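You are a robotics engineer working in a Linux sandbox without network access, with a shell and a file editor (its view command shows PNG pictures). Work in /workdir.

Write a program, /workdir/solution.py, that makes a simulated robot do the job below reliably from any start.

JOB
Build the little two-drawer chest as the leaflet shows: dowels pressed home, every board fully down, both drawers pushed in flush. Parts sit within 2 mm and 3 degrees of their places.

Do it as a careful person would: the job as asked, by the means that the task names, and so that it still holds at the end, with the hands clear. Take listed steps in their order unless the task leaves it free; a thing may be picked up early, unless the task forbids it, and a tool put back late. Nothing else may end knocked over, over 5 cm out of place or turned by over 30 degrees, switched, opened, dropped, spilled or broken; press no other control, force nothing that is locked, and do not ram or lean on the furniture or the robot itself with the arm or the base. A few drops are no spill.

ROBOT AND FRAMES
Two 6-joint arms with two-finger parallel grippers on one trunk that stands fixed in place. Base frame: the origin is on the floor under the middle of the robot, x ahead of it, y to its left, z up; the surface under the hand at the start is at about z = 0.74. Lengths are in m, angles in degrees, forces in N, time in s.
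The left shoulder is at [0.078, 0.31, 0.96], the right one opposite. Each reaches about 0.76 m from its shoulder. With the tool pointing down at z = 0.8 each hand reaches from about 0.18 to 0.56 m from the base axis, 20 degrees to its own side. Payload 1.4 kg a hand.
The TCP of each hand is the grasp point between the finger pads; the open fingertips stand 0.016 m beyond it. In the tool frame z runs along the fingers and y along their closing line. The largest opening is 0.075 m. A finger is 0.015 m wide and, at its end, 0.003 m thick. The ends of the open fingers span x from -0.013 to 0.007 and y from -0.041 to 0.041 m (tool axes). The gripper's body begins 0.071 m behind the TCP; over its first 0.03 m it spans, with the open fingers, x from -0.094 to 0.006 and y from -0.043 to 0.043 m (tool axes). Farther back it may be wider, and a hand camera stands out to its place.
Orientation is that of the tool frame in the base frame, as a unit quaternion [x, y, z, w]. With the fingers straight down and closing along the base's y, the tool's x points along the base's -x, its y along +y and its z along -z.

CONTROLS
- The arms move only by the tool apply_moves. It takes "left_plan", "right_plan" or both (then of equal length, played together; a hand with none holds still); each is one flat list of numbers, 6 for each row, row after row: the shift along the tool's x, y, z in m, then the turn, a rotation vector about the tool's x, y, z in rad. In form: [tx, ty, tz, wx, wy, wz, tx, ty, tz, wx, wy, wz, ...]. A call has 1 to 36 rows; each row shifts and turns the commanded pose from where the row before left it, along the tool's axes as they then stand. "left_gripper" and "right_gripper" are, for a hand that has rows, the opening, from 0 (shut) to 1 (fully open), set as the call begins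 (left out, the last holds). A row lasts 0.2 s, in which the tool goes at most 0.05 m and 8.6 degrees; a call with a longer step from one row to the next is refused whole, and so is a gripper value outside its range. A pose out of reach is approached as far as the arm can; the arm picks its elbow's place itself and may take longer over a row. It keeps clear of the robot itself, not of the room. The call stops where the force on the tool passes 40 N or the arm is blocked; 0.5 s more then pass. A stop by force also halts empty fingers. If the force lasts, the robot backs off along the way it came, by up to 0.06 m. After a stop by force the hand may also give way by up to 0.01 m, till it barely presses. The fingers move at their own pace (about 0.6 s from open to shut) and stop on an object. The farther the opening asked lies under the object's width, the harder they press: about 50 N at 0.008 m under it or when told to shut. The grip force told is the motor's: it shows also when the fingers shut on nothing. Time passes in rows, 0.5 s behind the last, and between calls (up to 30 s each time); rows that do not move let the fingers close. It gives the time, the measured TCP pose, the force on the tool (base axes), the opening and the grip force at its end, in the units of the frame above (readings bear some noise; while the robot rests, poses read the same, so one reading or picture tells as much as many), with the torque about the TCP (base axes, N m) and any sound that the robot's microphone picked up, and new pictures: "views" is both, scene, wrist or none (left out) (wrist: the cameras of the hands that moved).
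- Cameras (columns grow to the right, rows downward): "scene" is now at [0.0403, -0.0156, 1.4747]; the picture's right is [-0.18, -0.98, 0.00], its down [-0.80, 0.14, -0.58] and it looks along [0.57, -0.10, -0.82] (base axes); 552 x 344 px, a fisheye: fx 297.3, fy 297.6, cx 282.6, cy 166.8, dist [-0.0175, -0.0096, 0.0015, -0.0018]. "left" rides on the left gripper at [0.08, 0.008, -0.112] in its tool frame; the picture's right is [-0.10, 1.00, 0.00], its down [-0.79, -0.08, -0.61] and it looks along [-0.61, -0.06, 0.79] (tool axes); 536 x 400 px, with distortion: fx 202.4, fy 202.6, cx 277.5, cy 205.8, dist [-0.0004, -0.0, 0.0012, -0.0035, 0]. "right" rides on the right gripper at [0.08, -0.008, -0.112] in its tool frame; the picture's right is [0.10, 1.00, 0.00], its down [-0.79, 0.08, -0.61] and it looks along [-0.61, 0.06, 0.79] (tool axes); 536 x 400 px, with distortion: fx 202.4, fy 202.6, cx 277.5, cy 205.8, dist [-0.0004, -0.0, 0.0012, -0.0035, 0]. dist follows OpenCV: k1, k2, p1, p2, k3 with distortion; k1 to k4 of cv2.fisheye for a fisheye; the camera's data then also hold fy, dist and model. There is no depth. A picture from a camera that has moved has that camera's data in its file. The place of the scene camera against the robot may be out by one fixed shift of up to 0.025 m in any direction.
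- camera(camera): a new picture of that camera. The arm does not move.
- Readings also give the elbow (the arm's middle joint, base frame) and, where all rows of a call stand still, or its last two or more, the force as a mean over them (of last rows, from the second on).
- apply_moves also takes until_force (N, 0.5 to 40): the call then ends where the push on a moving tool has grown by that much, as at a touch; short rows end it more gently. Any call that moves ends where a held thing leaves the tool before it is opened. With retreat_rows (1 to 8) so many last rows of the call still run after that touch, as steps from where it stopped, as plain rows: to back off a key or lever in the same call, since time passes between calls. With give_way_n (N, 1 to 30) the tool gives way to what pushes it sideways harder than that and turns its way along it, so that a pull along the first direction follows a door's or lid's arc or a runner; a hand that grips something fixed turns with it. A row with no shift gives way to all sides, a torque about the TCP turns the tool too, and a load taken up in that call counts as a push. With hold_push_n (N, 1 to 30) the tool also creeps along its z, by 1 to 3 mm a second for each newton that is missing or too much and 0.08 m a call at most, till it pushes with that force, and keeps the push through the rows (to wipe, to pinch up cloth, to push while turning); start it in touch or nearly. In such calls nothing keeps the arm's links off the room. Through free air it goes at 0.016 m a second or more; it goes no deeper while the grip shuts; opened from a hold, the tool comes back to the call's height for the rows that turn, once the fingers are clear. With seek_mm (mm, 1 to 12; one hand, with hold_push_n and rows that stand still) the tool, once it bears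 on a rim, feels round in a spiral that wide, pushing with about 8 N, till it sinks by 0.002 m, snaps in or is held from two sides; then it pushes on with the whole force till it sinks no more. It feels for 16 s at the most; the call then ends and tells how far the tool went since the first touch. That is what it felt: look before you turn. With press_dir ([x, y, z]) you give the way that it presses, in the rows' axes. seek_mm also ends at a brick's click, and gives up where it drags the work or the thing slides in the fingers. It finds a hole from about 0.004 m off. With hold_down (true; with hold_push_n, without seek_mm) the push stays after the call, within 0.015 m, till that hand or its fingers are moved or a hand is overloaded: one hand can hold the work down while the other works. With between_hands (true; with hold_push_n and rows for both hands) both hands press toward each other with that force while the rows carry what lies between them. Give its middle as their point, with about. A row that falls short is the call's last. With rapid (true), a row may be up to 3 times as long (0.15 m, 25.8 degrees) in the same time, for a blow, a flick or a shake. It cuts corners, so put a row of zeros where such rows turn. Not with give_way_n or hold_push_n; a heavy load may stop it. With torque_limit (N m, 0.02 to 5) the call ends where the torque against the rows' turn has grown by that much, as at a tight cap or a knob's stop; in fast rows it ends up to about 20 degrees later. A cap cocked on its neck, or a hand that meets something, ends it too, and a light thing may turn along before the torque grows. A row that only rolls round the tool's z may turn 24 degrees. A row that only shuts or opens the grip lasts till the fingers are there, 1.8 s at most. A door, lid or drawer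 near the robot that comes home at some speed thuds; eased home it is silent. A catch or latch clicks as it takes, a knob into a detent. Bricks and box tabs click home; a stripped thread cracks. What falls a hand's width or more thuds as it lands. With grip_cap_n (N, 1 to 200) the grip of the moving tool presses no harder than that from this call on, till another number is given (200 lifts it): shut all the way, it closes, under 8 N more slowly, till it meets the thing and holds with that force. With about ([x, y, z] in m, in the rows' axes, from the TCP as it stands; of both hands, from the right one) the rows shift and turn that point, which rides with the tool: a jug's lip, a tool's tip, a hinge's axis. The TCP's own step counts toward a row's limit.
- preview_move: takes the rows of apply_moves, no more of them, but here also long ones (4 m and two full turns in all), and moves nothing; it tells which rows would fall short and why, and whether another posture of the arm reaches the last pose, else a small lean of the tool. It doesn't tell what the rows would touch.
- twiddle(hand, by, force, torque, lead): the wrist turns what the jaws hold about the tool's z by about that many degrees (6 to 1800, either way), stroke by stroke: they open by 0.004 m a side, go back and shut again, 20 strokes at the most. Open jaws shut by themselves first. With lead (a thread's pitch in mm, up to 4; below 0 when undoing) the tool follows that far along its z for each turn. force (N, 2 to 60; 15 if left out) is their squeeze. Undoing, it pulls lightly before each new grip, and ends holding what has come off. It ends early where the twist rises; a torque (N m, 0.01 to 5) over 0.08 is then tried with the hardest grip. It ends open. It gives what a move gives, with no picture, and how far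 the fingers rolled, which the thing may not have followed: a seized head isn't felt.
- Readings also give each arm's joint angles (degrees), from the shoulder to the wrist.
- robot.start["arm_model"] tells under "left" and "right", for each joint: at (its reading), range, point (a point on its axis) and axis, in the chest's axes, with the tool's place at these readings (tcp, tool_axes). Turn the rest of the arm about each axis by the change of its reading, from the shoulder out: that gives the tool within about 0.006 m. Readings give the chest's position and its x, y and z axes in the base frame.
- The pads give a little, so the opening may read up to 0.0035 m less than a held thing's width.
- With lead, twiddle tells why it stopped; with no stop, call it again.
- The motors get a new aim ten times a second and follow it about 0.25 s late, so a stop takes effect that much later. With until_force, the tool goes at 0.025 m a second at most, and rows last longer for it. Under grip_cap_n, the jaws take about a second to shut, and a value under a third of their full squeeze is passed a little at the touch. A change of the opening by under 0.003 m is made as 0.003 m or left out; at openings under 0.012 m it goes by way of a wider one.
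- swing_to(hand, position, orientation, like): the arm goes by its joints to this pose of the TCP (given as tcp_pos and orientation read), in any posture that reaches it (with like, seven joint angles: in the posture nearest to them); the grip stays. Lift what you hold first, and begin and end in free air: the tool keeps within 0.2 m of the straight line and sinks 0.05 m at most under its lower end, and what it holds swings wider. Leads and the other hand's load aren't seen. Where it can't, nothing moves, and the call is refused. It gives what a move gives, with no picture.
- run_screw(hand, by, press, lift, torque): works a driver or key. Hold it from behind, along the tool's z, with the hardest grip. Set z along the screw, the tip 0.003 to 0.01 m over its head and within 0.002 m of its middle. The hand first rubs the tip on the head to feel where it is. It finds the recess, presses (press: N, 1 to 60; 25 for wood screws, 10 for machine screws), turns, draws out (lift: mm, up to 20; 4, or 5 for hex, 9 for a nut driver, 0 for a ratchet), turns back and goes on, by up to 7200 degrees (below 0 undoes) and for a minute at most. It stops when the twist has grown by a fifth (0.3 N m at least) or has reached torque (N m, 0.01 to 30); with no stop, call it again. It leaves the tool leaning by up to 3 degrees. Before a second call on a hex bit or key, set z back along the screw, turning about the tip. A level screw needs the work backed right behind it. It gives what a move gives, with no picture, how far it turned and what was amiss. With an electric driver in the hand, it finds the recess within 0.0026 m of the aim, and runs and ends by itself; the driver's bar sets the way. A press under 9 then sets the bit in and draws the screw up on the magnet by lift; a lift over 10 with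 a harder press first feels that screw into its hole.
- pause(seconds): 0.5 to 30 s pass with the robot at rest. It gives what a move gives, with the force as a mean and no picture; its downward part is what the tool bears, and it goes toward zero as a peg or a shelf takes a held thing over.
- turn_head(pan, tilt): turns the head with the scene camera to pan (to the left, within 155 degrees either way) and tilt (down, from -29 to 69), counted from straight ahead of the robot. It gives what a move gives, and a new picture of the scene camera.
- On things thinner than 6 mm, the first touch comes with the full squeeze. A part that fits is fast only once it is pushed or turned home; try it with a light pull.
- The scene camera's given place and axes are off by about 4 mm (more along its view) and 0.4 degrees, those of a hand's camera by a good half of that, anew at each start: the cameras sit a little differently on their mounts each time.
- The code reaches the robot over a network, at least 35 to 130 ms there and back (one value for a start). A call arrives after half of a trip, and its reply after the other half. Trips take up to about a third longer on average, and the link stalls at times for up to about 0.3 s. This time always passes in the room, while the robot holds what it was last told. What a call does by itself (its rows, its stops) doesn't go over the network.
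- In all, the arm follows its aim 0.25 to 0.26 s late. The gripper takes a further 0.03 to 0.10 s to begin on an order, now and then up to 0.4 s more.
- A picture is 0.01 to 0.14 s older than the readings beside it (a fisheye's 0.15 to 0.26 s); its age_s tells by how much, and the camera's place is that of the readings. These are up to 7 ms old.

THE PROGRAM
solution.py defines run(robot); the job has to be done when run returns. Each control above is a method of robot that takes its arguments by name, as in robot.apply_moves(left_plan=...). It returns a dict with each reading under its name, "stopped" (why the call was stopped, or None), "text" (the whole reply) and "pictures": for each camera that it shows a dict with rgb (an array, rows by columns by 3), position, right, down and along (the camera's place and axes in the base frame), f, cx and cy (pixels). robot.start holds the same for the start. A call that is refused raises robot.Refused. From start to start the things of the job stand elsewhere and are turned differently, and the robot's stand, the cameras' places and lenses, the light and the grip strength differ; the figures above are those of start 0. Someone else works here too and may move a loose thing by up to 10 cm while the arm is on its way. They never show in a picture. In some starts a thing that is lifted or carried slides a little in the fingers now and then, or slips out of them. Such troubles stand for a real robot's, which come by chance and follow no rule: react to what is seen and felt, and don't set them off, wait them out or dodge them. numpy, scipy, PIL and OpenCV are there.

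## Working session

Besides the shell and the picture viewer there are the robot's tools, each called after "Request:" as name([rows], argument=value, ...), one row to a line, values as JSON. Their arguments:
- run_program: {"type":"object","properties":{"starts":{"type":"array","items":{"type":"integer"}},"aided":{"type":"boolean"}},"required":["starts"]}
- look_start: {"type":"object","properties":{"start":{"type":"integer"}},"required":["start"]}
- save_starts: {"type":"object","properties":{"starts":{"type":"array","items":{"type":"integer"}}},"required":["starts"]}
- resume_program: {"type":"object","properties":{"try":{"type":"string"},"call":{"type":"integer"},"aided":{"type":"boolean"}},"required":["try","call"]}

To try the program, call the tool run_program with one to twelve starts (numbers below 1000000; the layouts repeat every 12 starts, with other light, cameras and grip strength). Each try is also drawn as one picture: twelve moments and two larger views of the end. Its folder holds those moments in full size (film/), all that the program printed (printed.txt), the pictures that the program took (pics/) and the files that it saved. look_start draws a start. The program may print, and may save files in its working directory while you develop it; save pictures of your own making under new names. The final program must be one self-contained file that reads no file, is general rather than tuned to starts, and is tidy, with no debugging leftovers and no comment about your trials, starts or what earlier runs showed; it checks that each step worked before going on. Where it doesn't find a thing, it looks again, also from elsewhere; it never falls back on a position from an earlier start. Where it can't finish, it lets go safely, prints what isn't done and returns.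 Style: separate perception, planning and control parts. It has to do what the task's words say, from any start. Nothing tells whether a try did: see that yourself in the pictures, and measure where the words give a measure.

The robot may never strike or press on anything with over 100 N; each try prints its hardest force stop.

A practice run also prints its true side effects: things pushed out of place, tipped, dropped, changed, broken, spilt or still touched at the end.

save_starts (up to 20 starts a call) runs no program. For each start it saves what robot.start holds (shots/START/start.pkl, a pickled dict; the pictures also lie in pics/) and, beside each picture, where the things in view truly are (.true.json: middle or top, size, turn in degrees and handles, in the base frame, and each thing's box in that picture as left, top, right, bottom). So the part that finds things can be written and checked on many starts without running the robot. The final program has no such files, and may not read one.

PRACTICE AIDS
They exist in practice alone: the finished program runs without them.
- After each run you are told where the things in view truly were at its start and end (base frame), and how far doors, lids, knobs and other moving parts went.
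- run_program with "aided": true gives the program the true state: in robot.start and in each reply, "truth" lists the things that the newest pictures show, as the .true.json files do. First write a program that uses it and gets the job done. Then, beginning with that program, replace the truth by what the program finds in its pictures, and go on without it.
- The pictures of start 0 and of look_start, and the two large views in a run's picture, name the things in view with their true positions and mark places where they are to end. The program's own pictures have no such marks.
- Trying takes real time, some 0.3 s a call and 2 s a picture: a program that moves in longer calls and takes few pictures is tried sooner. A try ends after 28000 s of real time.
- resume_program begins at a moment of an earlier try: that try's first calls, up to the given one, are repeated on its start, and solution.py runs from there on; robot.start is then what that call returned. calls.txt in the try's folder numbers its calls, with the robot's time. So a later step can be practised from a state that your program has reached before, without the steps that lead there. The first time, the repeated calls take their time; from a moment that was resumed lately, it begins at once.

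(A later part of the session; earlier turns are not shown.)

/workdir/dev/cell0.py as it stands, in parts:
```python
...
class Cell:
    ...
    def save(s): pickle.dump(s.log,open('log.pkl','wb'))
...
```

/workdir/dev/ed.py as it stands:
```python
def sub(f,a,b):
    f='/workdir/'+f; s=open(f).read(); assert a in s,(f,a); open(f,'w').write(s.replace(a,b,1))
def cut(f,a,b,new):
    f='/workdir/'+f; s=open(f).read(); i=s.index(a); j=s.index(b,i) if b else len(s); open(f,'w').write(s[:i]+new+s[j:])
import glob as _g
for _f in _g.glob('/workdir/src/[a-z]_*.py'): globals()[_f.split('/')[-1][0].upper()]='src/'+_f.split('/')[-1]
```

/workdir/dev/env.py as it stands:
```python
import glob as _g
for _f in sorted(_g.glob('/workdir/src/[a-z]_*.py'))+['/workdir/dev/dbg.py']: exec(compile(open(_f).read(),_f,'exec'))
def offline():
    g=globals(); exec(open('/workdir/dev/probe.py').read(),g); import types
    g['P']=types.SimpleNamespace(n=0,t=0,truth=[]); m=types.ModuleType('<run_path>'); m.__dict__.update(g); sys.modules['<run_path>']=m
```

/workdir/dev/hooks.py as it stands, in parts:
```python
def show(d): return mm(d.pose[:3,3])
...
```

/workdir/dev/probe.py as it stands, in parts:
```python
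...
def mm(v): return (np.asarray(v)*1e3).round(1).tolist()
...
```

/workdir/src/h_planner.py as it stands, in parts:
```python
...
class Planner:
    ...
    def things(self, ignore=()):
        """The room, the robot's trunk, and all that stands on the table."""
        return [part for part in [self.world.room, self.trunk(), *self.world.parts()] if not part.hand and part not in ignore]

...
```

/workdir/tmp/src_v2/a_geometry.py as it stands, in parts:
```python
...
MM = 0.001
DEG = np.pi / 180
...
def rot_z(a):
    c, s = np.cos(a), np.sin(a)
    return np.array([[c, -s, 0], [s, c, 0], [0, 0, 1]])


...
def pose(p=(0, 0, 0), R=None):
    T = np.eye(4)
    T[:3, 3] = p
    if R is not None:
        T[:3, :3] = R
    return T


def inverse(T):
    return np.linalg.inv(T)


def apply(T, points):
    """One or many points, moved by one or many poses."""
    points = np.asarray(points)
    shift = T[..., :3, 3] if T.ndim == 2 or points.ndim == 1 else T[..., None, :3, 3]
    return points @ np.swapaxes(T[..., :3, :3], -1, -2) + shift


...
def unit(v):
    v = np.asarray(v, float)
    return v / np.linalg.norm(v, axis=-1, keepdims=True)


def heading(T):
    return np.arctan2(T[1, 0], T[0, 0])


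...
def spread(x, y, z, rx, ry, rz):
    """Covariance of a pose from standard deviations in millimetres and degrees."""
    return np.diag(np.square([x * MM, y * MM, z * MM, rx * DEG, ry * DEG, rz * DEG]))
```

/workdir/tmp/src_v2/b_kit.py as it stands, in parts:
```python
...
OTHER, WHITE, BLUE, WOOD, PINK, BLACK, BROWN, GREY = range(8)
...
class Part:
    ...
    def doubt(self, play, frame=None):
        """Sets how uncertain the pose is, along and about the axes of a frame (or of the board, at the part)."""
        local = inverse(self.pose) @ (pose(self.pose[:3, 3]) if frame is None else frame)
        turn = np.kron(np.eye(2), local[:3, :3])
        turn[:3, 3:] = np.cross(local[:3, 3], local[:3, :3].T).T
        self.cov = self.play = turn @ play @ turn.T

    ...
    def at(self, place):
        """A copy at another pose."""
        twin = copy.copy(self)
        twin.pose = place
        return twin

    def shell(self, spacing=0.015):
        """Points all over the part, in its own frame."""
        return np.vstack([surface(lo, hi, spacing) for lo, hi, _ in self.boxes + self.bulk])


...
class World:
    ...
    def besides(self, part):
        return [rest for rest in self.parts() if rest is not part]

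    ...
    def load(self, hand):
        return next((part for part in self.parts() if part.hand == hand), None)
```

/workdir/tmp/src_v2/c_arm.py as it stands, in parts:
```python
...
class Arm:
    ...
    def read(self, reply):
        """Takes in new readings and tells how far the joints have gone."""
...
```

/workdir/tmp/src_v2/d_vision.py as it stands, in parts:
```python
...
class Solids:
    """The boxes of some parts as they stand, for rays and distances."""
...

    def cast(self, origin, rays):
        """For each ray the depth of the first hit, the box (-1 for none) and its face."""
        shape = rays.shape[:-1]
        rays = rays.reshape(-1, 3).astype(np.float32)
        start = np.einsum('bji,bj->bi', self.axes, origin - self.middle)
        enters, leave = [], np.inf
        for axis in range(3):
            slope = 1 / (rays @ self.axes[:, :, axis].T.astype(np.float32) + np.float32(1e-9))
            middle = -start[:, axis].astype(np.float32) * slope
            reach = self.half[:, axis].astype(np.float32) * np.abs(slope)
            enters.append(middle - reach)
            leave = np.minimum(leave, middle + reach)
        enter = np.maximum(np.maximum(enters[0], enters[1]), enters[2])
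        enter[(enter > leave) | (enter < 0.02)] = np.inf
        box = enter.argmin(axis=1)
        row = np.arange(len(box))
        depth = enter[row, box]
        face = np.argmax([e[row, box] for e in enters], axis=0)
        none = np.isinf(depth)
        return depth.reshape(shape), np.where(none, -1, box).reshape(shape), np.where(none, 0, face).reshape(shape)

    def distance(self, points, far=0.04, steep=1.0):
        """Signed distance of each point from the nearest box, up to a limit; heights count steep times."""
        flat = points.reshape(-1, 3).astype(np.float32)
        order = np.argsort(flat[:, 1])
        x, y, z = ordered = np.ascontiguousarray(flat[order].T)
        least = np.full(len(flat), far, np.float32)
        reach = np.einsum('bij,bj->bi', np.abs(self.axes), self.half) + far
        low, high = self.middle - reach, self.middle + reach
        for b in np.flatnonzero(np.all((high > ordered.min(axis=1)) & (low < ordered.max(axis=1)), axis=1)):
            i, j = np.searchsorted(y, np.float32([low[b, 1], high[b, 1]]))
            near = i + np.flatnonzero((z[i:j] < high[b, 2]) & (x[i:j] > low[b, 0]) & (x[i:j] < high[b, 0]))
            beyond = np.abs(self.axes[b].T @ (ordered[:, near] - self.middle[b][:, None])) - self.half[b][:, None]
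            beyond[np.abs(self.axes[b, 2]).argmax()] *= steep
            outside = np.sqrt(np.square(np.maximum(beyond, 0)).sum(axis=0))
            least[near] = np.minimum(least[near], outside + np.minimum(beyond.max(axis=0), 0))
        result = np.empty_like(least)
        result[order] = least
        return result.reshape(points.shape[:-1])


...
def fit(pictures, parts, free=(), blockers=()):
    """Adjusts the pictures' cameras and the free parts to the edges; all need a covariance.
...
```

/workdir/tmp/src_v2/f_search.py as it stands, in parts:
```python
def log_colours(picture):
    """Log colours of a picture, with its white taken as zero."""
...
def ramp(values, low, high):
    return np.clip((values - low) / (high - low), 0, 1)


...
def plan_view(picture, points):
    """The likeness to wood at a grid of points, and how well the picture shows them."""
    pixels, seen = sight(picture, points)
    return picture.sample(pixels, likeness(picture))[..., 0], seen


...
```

View /tmp/a.png

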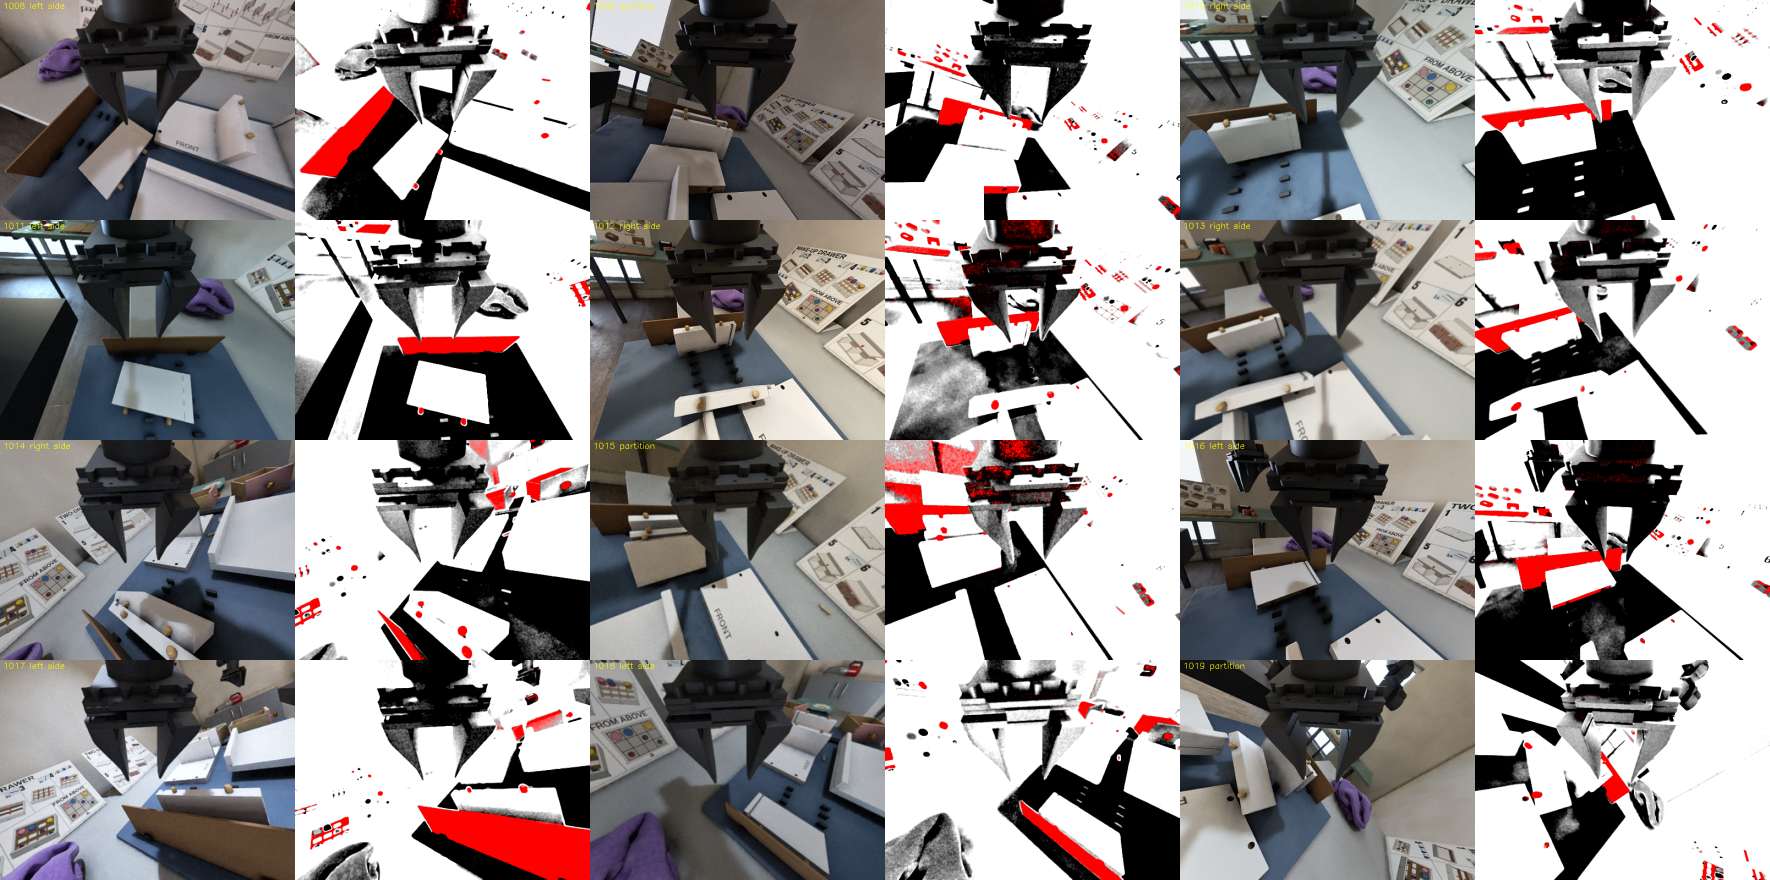

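```bash
cd /workdir; python3 - <<'E'
exec(open('/workdir/dev/ed.py').read())
cut(D,"    def cast(self, origin, rays):","    def distance(self",'''    def entries(self, origin, rays):
        """For each ray and each box the depth at which it enters (infinite if never), and that for each pair of faces."""
        rays = rays.reshape(-1, 3).astype(np.float32)
        start = np.einsum('bji,bj->bi', self.axes, origin - self.middle)
        enters, leave = [], np.inf
        for axis in range(3):
            slope = 1 / (rays @ self.axes[:, :, axis].T.astype(np.float32) + np.float32(1e-9))
            middle = -start[:, axis].astype(np.float32) * slope
            reach = self.half[:, axis].astype(np.float32) * np.abs(slope)
            enters.append(middle - reach)
            leave = np.minimum(leave, middle + reach)
        enter = np.maximum(np.maximum(enters[0], enters[1]), enters[2])
        enter[(enter > leave) | (enter < 0.02)] = np.inf
        return enter, enters

    def cast(self, origin, rays):
        """For each ray the depth of the first hit, the box (-1 for none) and its face."""
        shape, (enter, enters) = rays.shape[:-1], self.entries(origin, rays)
        box = enter.argmin(axis=1)
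        row = np.arange(len(box))
        depth = enter[row, box]
        face = np.argmax([e[row, box] for e in enters], axis=0)
        none = np.isinf(depth)
        return depth.reshape(shape), np.where(none, -1, box).reshape(shape), np.where(none, 0, face).reshape(shape)

''')
E
cat > /tmp/fall.py <<'E'
def white_evidence(picture, point):
    """Rays of a picture that pass near a point, how far they are free, and how well a white board in their way would fit."""
    pixels = np.stack(np.meshgrid(*(np.arange(0, n, 4) for n in picture.size)), axis=-1).reshape(-1, 2)
    eye, rays = picture.pose[:3, 3], picture.rays(pixels)
    free, box, _ = picture.solids.cast(eye, rays)
    r, g, b = log_colours(picture)[pixels[:, 1], pixels[:, 0]].T
    white = ramp(g, -1.9, -1.3) * (1 - ramp(b - r, 0.16, 0.28)) * (1 - 0.7 * ramp(r - b, 0.25, 0.45))
    gain = np.where(np.isin(picture.solids.colour[box], (WHITE, OTHER)), 0.5 * white - 0.5, 2 * white - 1)
    near = (np.linalg.norm(np.cross(unit(rays), point - eye), axis=1) < 0.2) & (free > 0.13) & (np.abs(gain) > 0.1)
    return eye, rays[near], free[near], gain[near].astype(np.float32)


def fallen_match(pictures, evidence, part, around, places):
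    """How well an upright at each of some poses explains the white and the wood in some pictures, and rests on other things."""
    boxes = Solids([part.at(place) for place in places], bulk=False)
    scores = sum(gain @ (boxes.entries(eye, rays)[0] < free[:, None]) for eye, rays, free, gain in evidence)
    pins = apply(places, np.array([points.mean(axis=0) for points, _ in part.rounds]))
    for picture in pictures:
        wood, seen = plan_view(picture, pins)
        scores += 25 * np.sum(wood * (seen > 0.2), axis=1)
    gaps = around.distance(apply(places, part.shell(0.02)), 0.02).min(axis=1)
    return scores - 8 * len(pictures) * np.maximum(np.abs(gaps) - 0.002, 0) / MM


def spot_fallen(pictures, part, others):
    """Some unlike poses, the likeliest first, into which an upright may have fallen from where it was last."""
    random, middle = np.random.default_rng(0), np.mean(part.boxes[0][:2], axis=0)
    point, around = apply(part.pose, middle), Solids(others)
    evidence = [white_evidence(picture, point) for picture in pictures]
    draws = random.uniform([-0.11, -0.13, 0, -1.5, -0.4, -1.9], [0.11, 0.13, 0.06, 1.5, 0.4, 1.9], (4000, 6))
    scale, kept = np.array([1, 1, 1, 17, 17, 25]), []
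    for size in (0.012, 0.009, 0.006, 0.004, 0.003, 0.002, 0.0015, 0):
        places = np.tile(np.eye(4), (len(draws), 1, 1))
        places[:, :3, :3] = rot_z(heading(part.pose)) @ Rotation.from_euler('ZYX', draws[:, 3:]).as_matrix()
        places[:, :3, 3] = draws[:, :3] + point * [1, 1, 0] - places[:, :3, :3] @ middle
        scores = np.concatenate([fallen_match(pictures, evidence, part, around, batch)
                                 for batch in np.array_split(places, len(places) // 200)])
        order, kept = np.argsort(-scores), []
        for i in order:
            if len(kept) < 12 + 2500 * size and all(np.linalg.norm((draws[i] - draws[j]) / scale) > 0.006 + size for j in kept):
                kept.append(i)
        draws = np.repeat(draws[kept], 50, axis=0)
        draws += random.normal(size=draws.shape) * size * scale * (np.arange(len(draws)) % 50 > 0)[:, None] * random.uniform(0.2,1,(len(draws),1))
    return places[kept], scores[kept]
E
cat > /tmp/f1.py <<'E'
exec(open('/workdir/dev/env.py').read()); offline(); exec(open('/tmp/fall.py').read())
def truth(run,job,part):
    L=pickle.load(open(f'/workdir/runs/{run}/log.pkl','rb')); out=None; w=job.world
    for e in L[-25:]:
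        T=e[2].get('truth') or []
        tb=[t for t in T if 'work board' in t['name']]
        if tb: B=pose([tb[0]['centre'][0],tb[0]['centre'][1],0.749],rot_z((tb[0]['yaw']+90)*DEG))
        for t in T:
            if part.name.split()[-1] in t['name'] and tb:
                c=apply(inverse(B),t['centre'])
                known=[apply(u.pose,[0,0,0.042]) for u in w.uprights if u is not part]
                if min(np.linalg.norm(c-k) for k in known)>0.01 and c[1]>0.03: out=(mm(c),t['yaw']+90-round(heading(B)/DEG),t['tilt'])
    return out
def desc(part,T): return mm(apply(T,[np.mean(part.boxes[0][:2],axis=0)[0],0,0.0425])),(Rotation.from_matrix(T[:3,:3]).as_euler('ZYX')/DEG).round().tolist(),round(np.arccos(T[2,2])/DEG)
if __name__=='__main__':
  for st in map(int,sys.argv[1:]):
    run=f'044_start{st}'; job,part,pics,tr=load(run+'/data'); t0=time.time()
    Ts,sc=spot_fallen(pics[:4],part,[job.world.room]+job.world.besides(part))
    print(st,part.name,'true',truth(run,job,part),round(time.time()-t0,1))
    for T,s in list(zip(Ts,sc))[:3]: print('    ',desc(part,T),round(s))
E
python3 /tmp/f1.py 1008 1009 1010 1011 1012 1013 > /tmp/o1 & python3 /tmp/f1.py 1014 1015 1016 1017 1018 1019 > /tmp/o2; wait; cat /tmp/o1 /tmp/o2
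```

```text
1008 left side true ([-32.0, 190.0, 21.0], 109.0, 90) 8.7
     ([-33.2, 189.9, 21.8], [-16.0, -1.0, 90.0], 90) 2265
     ([-32.2, 189.5, 21.1], [-16.0, 3.0, 97.0], 97) 2222
     ([-31.7, 190.3, 26.8], [-18.0, -5.0, 90.0], 90) 2216
1009 partition true ([-26.0, 180.0, 21.0], -32.0, 90) 7.9
     ([-24.3, 182.1, 26.4], [-1.0, 1.0, -93.0], 93) 1548
     ([-24.3, 182.5, 29.0], [-2.0, 5.0, -100.0], 100) 1519
     ([-25.1, 181.8, 22.4], [-3.0, -2.0, -83.0], 83) 1518
1010 right side true ([6.0, 262.0, 53.0], 0.0, 18) 7.7
     ([6.9, 260.8, 54.6], [-1.0, -2.0, -18.0], 18) 686
     ([9.0, 260.5, 55.4], [-1.0, -0.0, -26.0], 26) 641
     ([5.1, 260.0, 53.7], [-3.0, 3.0, -16.0], 16) 637
1011 left side true ([-28.0, 238.0, 21.0], 102.0, 90) 9.5
     ([-29.7, 237.6, 23.1], [-13.0, -0.0, 90.0], 90) 2043
     ([-29.4, 238.0, 25.6], [-14.0, 4.0, 97.0], 97) 2011
     ([-30.5, 237.6, 22.4], [-15.0, -3.0, 98.0], 98) 1962
1012 right side true ([-6.9, 145.3, 48.0], -12.0, 23) 7.6
     ([-6.4, 144.7, 49.3], [-10.0, 6.0, 24.0], 24) 1297
     ([-7.5, 144.5, 44.6], [-10.0, 3.0, 16.0], 17) 1198
     ([-8.4, 146.3, 45.6], [-7.0, 9.0, 25.0], 27) 1182
1013 right side true ([5.0, 144.3, 48.0], -16.0, 31) 6.4
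     ([4.6, 144.1, 49.1], [-12.0, 8.0, 33.0], 33) 1175
     ([2.5, 145.7, 45.9], [-11.0, 13.0, 32.0], 34) 1061
     ([8.5, 139.6, 55.2], [-15.0, 2.0, 31.0], 31) 1057
1014 right side true ([14.6, 253.3, 45.0], 0.0, 36) 8.8
     ([12.1, 254.0, 47.3], [1.0, -2.0, -37.0], 37) 1498
     ([12.9, 252.8, 43.5], [-0.0, 3.0, -40.0], 40) 1440
     ([13.1, 247.7, 37.2], [0.0, -2.0, 142.0], 142) 1397
1015 partition true ([-14.0, 205.0, 45.0], 0.0, 34) 6.9
     ([-14.4, 203.4, 46.3], [0.0, 0.0, -34.0], 34) 1083
     ([-14.8, 202.8, 45.2], [-2.0, -3.0, -28.0], 28) 1016
     ([-16.0, 203.4, 47.3], [4.0, 5.0, -32.0], 33) 1001
1016 left side true ([-7.9, 279.9, 32.0], 15.0, 72) 9.2
     ([-9.3, 277.6, 35.7], [7.0, 2.0, -68.0], 68) 1603
     ([-7.1, 279.2, 34.4], [5.0, 5.0, -73.0], 73) 1571
     ([-8.5, 278.4, 39.0], [5.0, -2.0, -71.0], 71) 1547
1017 left side true ([-13.0, 279.0, 42.0], 0.0, 0) 8.5
     ([-14.2, 274.6, 44.3], [0.0, -2.0, -11.0], 12) 926
     ([-13.6, 278.6, 42.3], [-0.0, 1.0, 0.0], 1) 895
     ([-14.9, 274.3, 43.8], [-4.0, 3.0, -13.0], 13) 854
1018 left side true ([27.0, 285.0, 30.0], 0.0, 68) 9.2
     ([26.8, 284.1, 34.3], [0.0, 1.0, -63.0], 63) 2153
     ([25.6, 283.6, 35.2], [1.0, -5.0, -66.0], 66) 2094
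     ([25.6, 284.5, 32.9], [-1.0, -1.0, -71.0], 71) 2086
1019 partition true ([20.0, 161.0, 43.0], -28.0, 59) 5.7
     ([19.3, 160.0, 42.6], [-6.0, 15.0, 59.0], 61) 1555
     ([19.5, 161.0, 46.9], [-5.0, 13.0, 66.0], 67) 1466
     ([21.0, 160.4, 41.2], [-10.0, 12.0, 56.0], 56) 1462
```

```bash
cd /workdir; cat >> /tmp/fall.py <<'E'


def pin_down(pictures, part, others):
    """The pose of a fallen upright that the pictures bear out best, and the share of its outline that they show."""
    best = -np.inf, part.pose, 0
    places, scores = spot_fallen(pictures, part, others)
    for place, score in zip(places[:6], scores):
        views, twin = [copy.copy(picture) for picture in pictures if picture.hand], part.at(place)
        for view in views:
            view.cov = spread(0.3, 0.3, 0.3, 0.1, 0.1, 0.1)
        twin.doubt(spread(3, 3, 3, 3, 3, 3), place @ pose((0, 0, 0.04)))
        looked, found = fit(views, [twin], [twin], others)[twin]
        print('      ',desc(part,place),round(score),'->',desc(part,twin.pose),looked,found)
        best = max(best, (found - 0.4 * looked + 0.03 * score, twin.pose, found / max(looked, 20)), key=lambda option: option[0])
    return best[1:]
E
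cat > /tmp/f2.py <<'E'
__name__='x'; exec(open('/tmp/f1.py').read())
for st in map(int,sys.argv[1:]):
    run=f'044_start{st}'; job,part,pics,tr=load(run+'/data'); t0=time.time()
    T,share=pin_down(pics[:4],part,[job.world.room]+job.world.besides(part))
    print(st,part.name,'true',truth(run,job,part),desc(part,T),round(share,2)); np.save(f'/tmp/T{st}.npy',T)
E
python3 /tmp/f2.py 1008 1009 1010 1011 1012 1013 > /tmp/o1 & python3 /tmp/f2.py 1014 1015 1016 1017 1018 1019 > /tmp/o2; wait; cat /tmp/o1 /tmp/o2 | cut -c1-170
```

```text
       ([-33.2, 189.9, 21.8], [-16.0, -1.0, 90.0], 90) 2265 -> ([-31.9, 190.9, 23.1], [-17.0, -0.0, 90.0], 90) 124 119
       ([-32.2, 189.5, 21.1], [-16.0, 3.0, 97.0], 97) 2222 -> ([-31.9, 190.9, 23.1], [-17.0, -0.0, 90.0], 90) 124 118
       ([-31.7, 190.3, 26.8], [-18.0, -5.0, 90.0], 90) 2216 -> ([-31.9, 190.9, 23.1], [-17.0, -0.0, 90.0], 90) 124 119
       ([-32.2, 191.1, 26.0], [-17.0, 6.0, 89.0], 89) 2186 -> ([-31.9, 190.9, 23.1], [-17.0, -0.0, 90.0], 90) 125 118
       ([-27.9, 198.9, 24.1], [-17.0, -1.0, -86.0], 86) 2183 -> ([-29.1, 200.2, 23.2], [-17.0, -0.0, -90.0], 90) 130 93
       ([-33.1, 191.0, 23.6], [-16.0, -7.0, 80.0], 80) 2175 -> ([-31.9, 190.9, 23.1], [-17.0, -0.0, 90.0], 90) 125 119
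1008 left side true ([-32.0, 190.0, 21.0], 109.0, 90) ([-31.9, 190.9, 23.1], [-17.0, -0.0, 90.0], 90) 0.96
       ([-24.3, 182.1, 26.4], [-1.0, 1.0, -93.0], 93) 1548 -> ([-25.3, 181.4, 23.1], [-2.0, 0.0, -90.0], 90) 92 73
       ([-24.3, 182.5, 29.0], [-2.0, 5.0, -100.0], 100) 1519 -> ([-25.3, 181.4, 23.0], [-2.0, 0.0, -90.0], 90) 92 74
       ([-25.1, 181.8, 22.4], [-3.0, -2.0, -83.0], 83) 1518 -> ([-25.3, 181.5, 22.9], [-2.0, 0.0, -90.0], 90) 93 74
       ([-25.6, 172.5, 28.5], [-2.0, -8.0, 92.0], 92) 1498 -> ([-25.6, 171.7, 23.1], [-2.0, 0.0, 90.0], 90) 94 66
       ([-24.4, 179.7, 32.6], [-0.0, -0.0, -98.0], 98) 1495 -> ([-25.3, 181.4, 23.0], [-2.0, 0.0, -90.0], 90) 93 75
       ([-26.7, 182.3, 25.2], [-3.0, -9.0, -92.0], 92) 1493 -> ([-25.3, 181.4, 23.0], [-2.0, 0.0, -90.0], 90) 93 75
1009 partition true ([-26.0, 180.0, 21.0], -32.0, 90) ([-25.3, 181.4, 23.0], [-2.0, 0.0, -90.0], 90) 0.8
       ([6.9, 260.8, 54.6], [-1.0, -2.0, -18.0], 18) 686 -> ([7.2, 261.3, 54.2], [-0.0, -0.0, -18.0], 18) 133 126
       ([9.0, 260.5, 55.4], [-1.0, -0.0, -26.0], 26) 641 -> ([7.2, 261.3, 54.1], [-0.0, -0.0, -18.0], 18) 135 128
       ([5.1, 260.0, 53.7], [-3.0, 3.0, -16.0], 16) 637 -> ([7.2, 261.2, 54.3], [-0.0, -0.0, -18.0], 18) 137 129
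       ([7.2, 260.9, 55.6], [2.0, 4.0, -20.0], 21) 631 -> ([7.2, 261.1, 54.4], [-0.0, -0.0, -18.0], 18) 139 132
       ([9.5, 261.1, 49.2], [0.0, -1.0, -17.0], 17) 618 -> ([7.3, 261.2, 54.2], [-0.0, -0.0, -18.0], 18) 137 129
       ([4.5, 257.1, 54.3], [-5.0, -3.0, -19.0], 19) 597 -> ([7.3, 261.5, 53.8], [-0.0, -0.0, -18.0], 18) 127 123
1010 right side true ([6.0, 262.0, 53.0], 0.0, 18) ([7.2, 261.1, 54.4], [-0.0, -0.0, -18.0], 18) 0.95
       ([-29.7, 237.6, 23.1], [-13.0, -0.0, 90.0], 90) 2043 -> ([-28.9, 238.2, 23.1], [-14.0, -0.0, 91.0], 91) 142 124
       ([-29.4, 238.0, 25.6], [-14.0, 4.0, 97.0], 97) 2011 -> ([-28.9, 238.2, 23.2], [-14.0, -0.0, 91.0], 91) 142 123
       ([-30.5, 237.6, 22.4], [-15.0, -3.0, 98.0], 98) 1962 -> ([-28.9, 238.2, 23.1], [-14.0, -0.0, 91.0], 91) 142 123
       ([-29.4, 238.3, 21.5], [-13.0, -5.0, 80.0], 80) 1940 -> ([-28.9, 238.2, 23.1], [-14.0, -0.0, 90.0], 90) 143 124
       ([-28.2, 237.0, 19.9], [-16.0, 5.0, 86.0], 86) 1934 -> ([-28.9, 238.1, 23.1], [-14.0, -0.0, 91.0], 91) 142 123
       ([-29.6, 238.0, 20.6], [-13.0, 8.0, 95.0], 95) 1927 -> ([-29.0, 238.1, 23.1], [-14.0, -0.0, 91.0], 91) 139 121
1011 left side true ([-28.0, 238.0, 21.0], 102.0, 90) ([-28.9, 238.2, 23.1], [-14.0, -0.0, 91.0], 91) 0.87
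       ([-6.4, 144.7, 49.3], [-10.0, 6.0, 24.0], 24) 1297 -> ([-6.6, 144.7, 48.5], [-10.0, 5.0, 22.0], 23) 146 126
       ([-7.5, 144.5, 44.6], [-10.0, 3.0, 16.0], 17) 1198 -> ([-6.7, 144.7, 48.5], [-10.0, 5.0, 22.0], 23) 147 128
       ([-8.4, 146.3, 45.6], [-7.0, 9.0, 25.0], 27) 1182 -> ([-6.7, 144.7, 48.5], [-10.0, 5.0, 22.0], 23) 142 125
       ([-4.0, 146.0, 49.8], [-9.0, 2.0, 26.0], 26) 1161 -> ([-6.6, 144.7, 48.5], [-10.0, 5.0, 22.0], 23) 144 130
       ([-6.8, 147.6, 54.4], [-9.0, 11.0, 32.0], 33) 1135 -> ([-6.7, 144.8, 48.5], [-10.0, 5.0, 22.0], 23) 145 125
       ([-7.6, 146.2, 53.5], [-12.0, 14.0, 26.0], 29) 1129 -> ([-6.7, 144.7, 48.5], [-10.0, 5.0, 22.0], 23) 145 127
1012 right side true ([-6.9, 145.3, 48.0], -12.0, 23) ([-6.6, 144.7, 48.5], [-10.0, 5.0, 22.0], 23) 0.9
       ([4.6, 144.1, 49.1], [-12.0, 8.0, 33.0], 33) 1175 -> ([5.5, 143.9, 48.4], [-12.0, 7.0, 31.0], 31) 154 147
       ([2.5, 145.7, 45.9], [-11.0, 13.0, 32.0], 34) 1061 -> ([5.5, 143.9, 48.4], [-12.0, 7.0, 31.0], 31) 154 147
       ([8.5, 139.6, 55.2], [-15.0, 2.0, 31.0], 31) 1057 -> ([5.6, 143.8, 48.5], [-12.0, 7.0, 31.0], 31) 154 145
       ([4.4, 143.1, 51.9], [-8.0, 11.0, 34.0], 36) 1046 -> ([5.5, 143.9, 48.4], [-12.0, 7.0, 31.0], 31) 154 145
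       ([6.9, 145.8, 42.8], [-13.0, 4.0, 30.0], 30) 1046 -> ([5.5, 143.9, 48.3], [-12.0, 7.0, 31.0], 31) 155 146
       ([9.5, 143.1, 49.1], [-16.0, -1.0, 32.0], 32) 1043 -> ([5.6, 143.9, 48.4], [-12.0, 7.0, 31.0], 31) 154 144
1013 right side true ([5.0, 144.3, 48.0], -16.0, 31) ([5.5, 143.9, 48.4], [-12.0, 7.0, 31.0], 31) 0.95
       ([12.1, 254.0, 47.3], [1.0, -2.0, -37.0], 37) 1498 -> ([12.9, 253.1, 45.2], [0.0, -0.0, -36.0], 36) 156 136
       ([12.9, 252.8, 43.5], [-0.0, 3.0, -40.0], 40) 1440 -> ([12.9, 253.1, 45.1], [0.0, -0.0, -36.0], 36) 156 136
       ([13.1, 247.7, 37.2], [0.0, -2.0, 142.0], 142) 1397 -> ([12.9, 247.2, 37.3], [0.0, -0.0, 144.0], 144) 116 93
       ([14.0, 255.0, 40.4], [0.0, -1.0, -34.0], 34) 1392 -> ([12.9, 253.1, 45.1], [0.0, -0.0, -36.0], 36) 156 139
       ([12.1, 250.0, 45.3], [-3.0, -2.0, -40.0], 40) 1391 -> ([12.9, 253.0, 45.2], [0.0, -0.0, -36.0], 36) 158 138
       ([12.8, 255.1, 53.4], [-2.0, -2.0, -35.0], 35) 1391 -> ([12.9, 253.1, 45.2], [0.0, -0.0, -36.0], 36) 156 136
1014 right side true ([14.6, 253.3, 45.0], 0.0, 36) ([12.9, 253.1, 45.2], [0.0, -0.0, -36.0], 36) 0.87
       ([-14.4, 203.4, 46.3], [0.0, 0.0, -34.0], 34) 1083 -> ([-14.2, 205.0, 46.2], [-0.0, -0.0, -34.0], 34) 119 106
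       ([-14.8, 202.8, 45.2], [-2.0, -3.0, -28.0], 28) 1016 -> ([-14.2, 205.0, 46.2], [-0.0, -0.0, -35.0], 35) 121 106
       ([-16.0, 203.4, 47.3], [4.0, 5.0, -32.0], 33) 1001 -> ([-14.3, 205.0, 46.3], [-0.0, -0.0, -34.0], 34) 121 105
       ([-15.4, 203.7, 47.9], [-6.0, -6.0, -33.0], 33) 991 -> ([-14.3, 205.0, 46.3], [-0.0, -0.0, -34.0], 34) 120 104
       ([-13.2, 203.9, 51.3], [3.0, -0.0, -35.0], 35) 989 -> ([-14.2, 205.0, 46.3], [-0.0, -0.0, -34.0], 34) 120 107
       ([-14.6, 201.8, 51.3], [-1.0, -2.0, -29.0], 29) 977 -> ([-14.3, 205.0, 46.4], [-0.0, -0.0, -34.0], 34) 121 105
1015 partition true ([-14.0, 205.0, 45.0], 0.0, 34) ([-14.2, 205.0, 46.2], [-0.0, -0.0, -34.0], 34) 0.89
       ([-9.3, 277.6, 35.7], [7.0, 2.0, -68.0], 68) 1603 -> ([-7.6, 279.0, 32.8], [7.0, 2.0, -73.0], 73) 126 93
       ([-7.1, 279.2, 34.4], [5.0, 5.0, -73.0], 73) 1571 -> ([-7.5, 279.0, 32.8], [7.0, 2.0, -73.0], 73) 126 93
       ([-8.5, 278.4, 39.0], [5.0, -2.0, -71.0], 71) 1547 -> ([-7.6, 279.2, 32.7], [7.0, 2.0, -73.0], 73) 118 89
       ([-7.7, 280.1, 35.4], [7.0, 0.0, -78.0], 78) 1539 -> ([-7.6, 279.2, 32.7], [7.0, 2.0, -73.0], 73) 118 93
       ([-9.2, 280.7, 35.4], [9.0, 6.0, -66.0], 66) 1538 -> ([-7.6, 279.0, 32.8], [7.0, 2.0, -73.0], 73) 126 93
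       ([-7.0, 272.2, 34.1], [9.0, 1.0, 102.0], 102) 1532 -> ([-6.5, 269.9, 29.9], [7.0, 2.0, 107.0], 107) 125 78
1016 left side true ([-7.9, 279.9, 32.0], 15.0, 72) ([-7.6, 279.2, 32.7], [7.0, 2.0, -73.0], 73) 0.79
       ([-14.2, 274.6, 44.3], [0.0, -2.0, -11.0], 12) 926 -> ([-14.3, 279.2, 42.5], [0.0, -0.0, -0.0], 0) 143 140
       ([-13.6, 278.6, 42.3], [-0.0, 1.0, 0.0], 1) 895 -> ([-14.3, 279.3, 42.4], [0.0, -0.0, 0.0], 0) 148 142
       ([-14.9, 274.3, 43.8], [-4.0, 3.0, -13.0], 13) 854 -> ([-14.3, 279.2, 42.5], [0.0, -0.0, -0.0], 0) 144 141
       ([-12.6, 276.2, 49.7], [2.0, -6.0, -10.0], 12) 843 -> ([-14.3, 279.2, 42.5], [0.0, -0.0, 0.0], 0) 147 141
       ([-10.8, 273.4, 44.0], [4.0, -9.0, -11.0], 15) 841 -> ([-14.2, 279.2, 42.4], [0.0, -0.0, 0.0], 0) 148 142
       ([-14.4, 271.0, 44.5], [1.0, -1.0, -19.0], 19) 823 -> ([-14.3, 279.1, 42.5], [0.0, -0.0, -0.0], 0) 143 140
1017 left side true ([-13.0, 279.0, 42.0], 0.0, 0) ([-14.3, 279.2, 42.5], [0.0, -0.0, -0.0], 0) 0.98
       ([26.8, 284.1, 34.3], [0.0, 1.0, -63.0], 63) 2153 -> ([26.3, 285.5, 31.6], [0.0, -0.0, -69.0], 69) 148 126
       ([25.6, 283.6, 35.2], [1.0, -5.0, -66.0], 66) 2094 -> ([26.3, 285.5, 31.7], [0.0, -0.0, -69.0], 69) 145 123
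       ([25.6, 284.5, 32.9], [-1.0, -1.0, -71.0], 71) 2086 -> ([26.3, 285.5, 31.6], [0.0, -0.0, -69.0], 69) 147 124
       ([25.9, 284.2, 27.5], [-0.0, 2.0, -71.0], 71) 2033 -> ([26.3, 285.5, 31.6], [0.0, -0.0, -69.0], 69) 147 124
       ([27.2, 284.8, 35.4], [4.0, -1.0, -72.0], 72) 2023 -> ([26.3, 285.5, 31.7], [0.0, -0.0, -69.0], 69) 147 125
       ([27.7, 283.5, 32.4], [2.0, 7.0, -68.0], 68) 2014 -> ([26.3, 285.5, 31.7], [0.0, -0.0, -69.0], 69) 147 124
1018 left side true ([27.0, 285.0, 30.0], 0.0, 68) ([26.3, 285.5, 31.6], [0.0, -0.0, -69.0], 69) 0.85
       ([19.3, 160.0, 42.6], [-6.0, 15.0, 59.0], 61) 1555 -> ([19.7, 160.4, 43.3], [-6.0, 15.0, 58.0], 60) 127 119
       ([19.5, 161.0, 46.9], [-5.0, 13.0, 66.0], 67) 1466 -> ([19.8, 160.4, 43.5], [-6.0, 15.0, 58.0], 60) 129 121
       ([21.0, 160.4, 41.2], [-10.0, 12.0, 56.0], 56) 1462 -> ([19.8, 160.3, 43.4], [-6.0, 15.0, 58.0], 60) 129 120
       ([19.0, 161.7, 44.0], [-3.0, 17.0, 65.0], 66) 1459 -> ([19.9, 160.2, 43.6], [-6.0, 15.0, 58.0], 59) 129 119
       ([19.7, 161.8, 41.4], [-4.0, 8.0, 59.0], 59) 1450 -> ([19.9, 160.2, 43.5], [-6.0, 15.0, 58.0], 60) 130 122
       ([19.6, 169.0, 36.5], [-5.0, 16.0, -120.0], 119) 1427 -> ([19.6, 168.6, 38.8], [-6.0, 15.0, -122.0], 121) 84 82
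1019 partition true ([20.0, 161.0, 43.0], -28.0, 59) ([19.7, 160.4, 43.3], [-6.0, 15.0, 58.0], 60) 0.94
```

```bash
cd /workdir; wc -l src/*.py; cat /tmp/fall.py; cat dev/drop.py dev/y7.py
```

```text
   118 src/a_geometry.py
   177 src/b_kit.py
   150 src/c_arm.py
   395 src/d_vision.py
    97 src/e_calibration.py
   230 src/f_search.py
   174 src/g_grips.py
   453 src/h_planner.py
   235 src/i_control.py
   205 src/j_survey.py
   184 src/k_board.py
   292 src/l_dowels.py
   197 src/m_carcass.py
   154 src/n_drawers.py
   129 src/z_job.py
    20 src/zz_run.py
  3210 total
def white_evidence(picture, point):
    """Rays of a picture that pass near a point, how far they are free, and how well a white board in their way would fit."""
    pixels = np.stack(np.meshgrid(*(np.arange(0, n, 4) for n in picture.size)), axis=-1).reshape(-1, 2)
    eye, rays = picture.pose[:3, 3], picture.rays(pixels)
    free, box, _ = picture.solids.cast(eye, rays)
    r, g, b = log_colours(picture)[pixels[:, 1], pixels[:, 0]].T
    white = ramp(g, -1.9, -1.3) * (1 - ramp(b - r, 0.16, 0.28)) * (1 - 0.7 * ramp(r - b, 0.25, 0.45))
    gain = np.where(np.isin(picture.solids.colour[box], (WHITE, OTHER)), 0.5 * white - 0.5, 2 * white - 1)
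    near = (np.linalg.norm(np.cross(unit(rays), point - eye), axis=1) < 0.2) & (free > 0.13) & (np.abs(gain) > 0.1)
    return eye, rays[near], free[near], gain[near].astype(np.float32)


def fallen_match(pictures, evidence, part, around, places):
    """How well an upright at each of some poses explains the white and the wood in some pictures, and rests on other things."""
    boxes = Solids([part.at(place) for place in places], bulk=False)
    scores = sum(gain @ (boxes.entries(eye, rays)[0] < free[:, None]) for eye, rays, free, gain in evidence)
    pins = apply(places, np.array([points.mean(axis=0) for points, _ in part.rounds]))
    for picture in pictures:
        wood, seen = plan_view(picture, pins)
        scores += 25 * np.sum(wood * (seen > 0.2), axis=1)
    gaps = around.distance(apply(places, part.shell(0.02)), 0.02).min(axis=1)
    return scores - 8 * len(pictures) * np.maximum(np.abs(gaps) - 0.002, 0) / MM


def spot_fallen(pictures, part, others):
    """Some unlike poses, the likeliest first, into which an upright may have fallen from where it was last."""
    random, middle = np.random.default_rng(0), np.mean(part.boxes[0][:2], axis=0)
    point, around = apply(part.pose, middle), Solids(others)
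    evidence = [white_evidence(picture, point) for picture in pictures]
    draws = random.uniform([-0.11, -0.13, 0, -1.5, -0.4, -1.9], [0.11, 0.13, 0.06, 1.5, 0.4, 1.9], (4000, 6))
    scale, kept = np.array([1, 1, 1, 17, 17, 25]), []
    for size in (0.012, 0.009, 0.006, 0.004, 0.003, 0.002, 0.0015, 0):
        places = np.tile(np.eye(4), (len(draws), 1, 1))
        places[:, :3, :3] = rot_z(heading(part.pose)) @ Rotation.from_euler('ZYX', draws[:, 3:]).as_matrix()
        places[:, :3, 3] = draws[:, :3] + point * [1, 1, 0] - places[:, :3, :3] @ middle
        scores = np.concatenate([fallen_match(pictures, evidence, part, around, batch)
                                 for batch in np.array_split(places, len(places) // 200)])
        order, kept = np.argsort(-scores), []
        for i in order:
            if len(kept) < 12 + 2500 * size and all(np.linalg.norm((draws[i] - draws[j]) / scale) > 0.006 + size for j in kept):
                kept.append(i)
        draws = np.repeat(draws[kept], 50, axis=0)
        draws += random.normal(size=draws.shape) * size * scale * (np.arange(len(draws)) % 50 > 0)[:, None] * random.uniform(0.2,1,(len(draws),1))
    return places[kept], scores[kept]


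def pin_down(pictures, part, others):
    """The pose of a fallen upright that the pictures bear out best, and the share of its outline that they show."""
    best = -np.inf, part.pose, 0
    places, scores = spot_fallen(pictures, part, others)
    for place, score in zip(places[:6], scores):
        views, twin = [copy.copy(picture) for picture in pictures if picture.hand], part.at(place)
        for view in views:
            view.cov = spread(0.3, 0.3, 0.3, 0.1, 0.1, 0.1)
        twin.doubt(spread(3, 3, 3, 3, 3, 3), place @ pose((0, 0, 0.04)))
        looked, found = fit(views, [twin], [twin], others)[twin]
        print('      ',desc(part,place),round(score),'->',desc(part,twin.pose),looked,found)
        best = max(best, (found - 0.4 * looked + 0.03 * score, twin.pose, found / max(looked, 20)), key=lambda option: option[0])
    return best[1:]
def drop(job,rng,k):
    w=job.world; part=w.uprights[k]; rig=job.rig
    for u in w.uprights[:k]:
        if u.home: continue
        place=pose(np.array([0,UPRIGHTS[u.name][2],PLINTH_TOP])*MM)
        stages=[w.top.pose@pose((-0.01,y,0.015),rot_z(t*DEG)) for y in (-0.06,-0.03,0,0.03,0.06) for t in range(-135,136,15)]
        def step():
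            if not u.hand: job.bench.fetch(u,UPRIGHT_GRIPS,[w.chest.pose@raised(place,0.012)],stages=stages)
            job.bench.set_down(u,w.chest.pose@place); w.chest.join(u,inverse(w.chest.pose)@pose(u.pose[:3,3],w.chest.pose[:3,:3]))
        job.persist(step,lambda:u.home)
    job.persist(lambda:job.bench.take(part,rig.plan.either(UPRIGHT_GRIPS,[part.pose],[part])),lambda:part.hand)
    hand=part.hand; home=pose((0,UPRIGHTS[part.name][1]*MM,0))
    for _ in range(300):
        d=rng.uniform([-25,-75,18,-20,-10,-15],[35,18,55,20,10,15])
        T=pose(home[:3,3]+d[:3]*MM,rot_z(d[5]*DEG)@rot_y(d[4]*DEG)@rot_x(d[3]*DEG)); tool=T@inverse(part.grip)
        if abs(d[3])>6 and joint_room(rig.cal.joints(hand,tool))>2*DEG and rig.plan.space(hand).clearance(tool,0.035)>0.004: break
    say('== drop',part.name,d.round().tolist())
    rig.go(hand,tool); rig.set_fingers(hand,0.04); job.write_off(part); rig.rise(hand,0.06)
    return part
def true_pose_txt(part):
    B=true_board(); ts=[t for t in P.truth if part.name in t['name']]
    return [(mm(apply(inverse(B),t['centre'])),t['yaw'],t['tilt'],t['size']) for t in ts]
def seed_of(robot): return int(abs(robot.start['pictures']['scene']['f'])*1e4)%100000+int(robot.start['pictures']['left']['rgb'].sum())%1000
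def collect(job):
    rng=np.random.default_rng(seed_of(P.robot)); job.draw_board_near(CARCASS_DISTANCE)
    part=drop(job,rng,int(rng.integers(3))); sv=job.survey; w=job.world
    job.rig.park(*HANDS); keep(job,'dropped')
    points=apply(part.pose,surface(np.array([-0.08,-0.06,0.02]),np.array([0.08,0.06,0.06]),0.03))
    part.home=True
    pic=sv.scene()[0]; pic.solids=Solids(w.parts()); pics=[pic]; truths=[true_pose_txt(part)]
    for _ in range(4):
        pics.append(sv.look_at(points,np.ones(len(points)),0.14,pics)); truths.append(true_pose_txt(part))
    part.home=False
    say('== truth',truths[0]); print(part.name,truths[0][0][:3] if truths[0] else None)
    register(); Pk(open('data.ck','wb')).dump(((job,part,pics,truths),P.n))
def run(robot): stages(robot,[collect])
```

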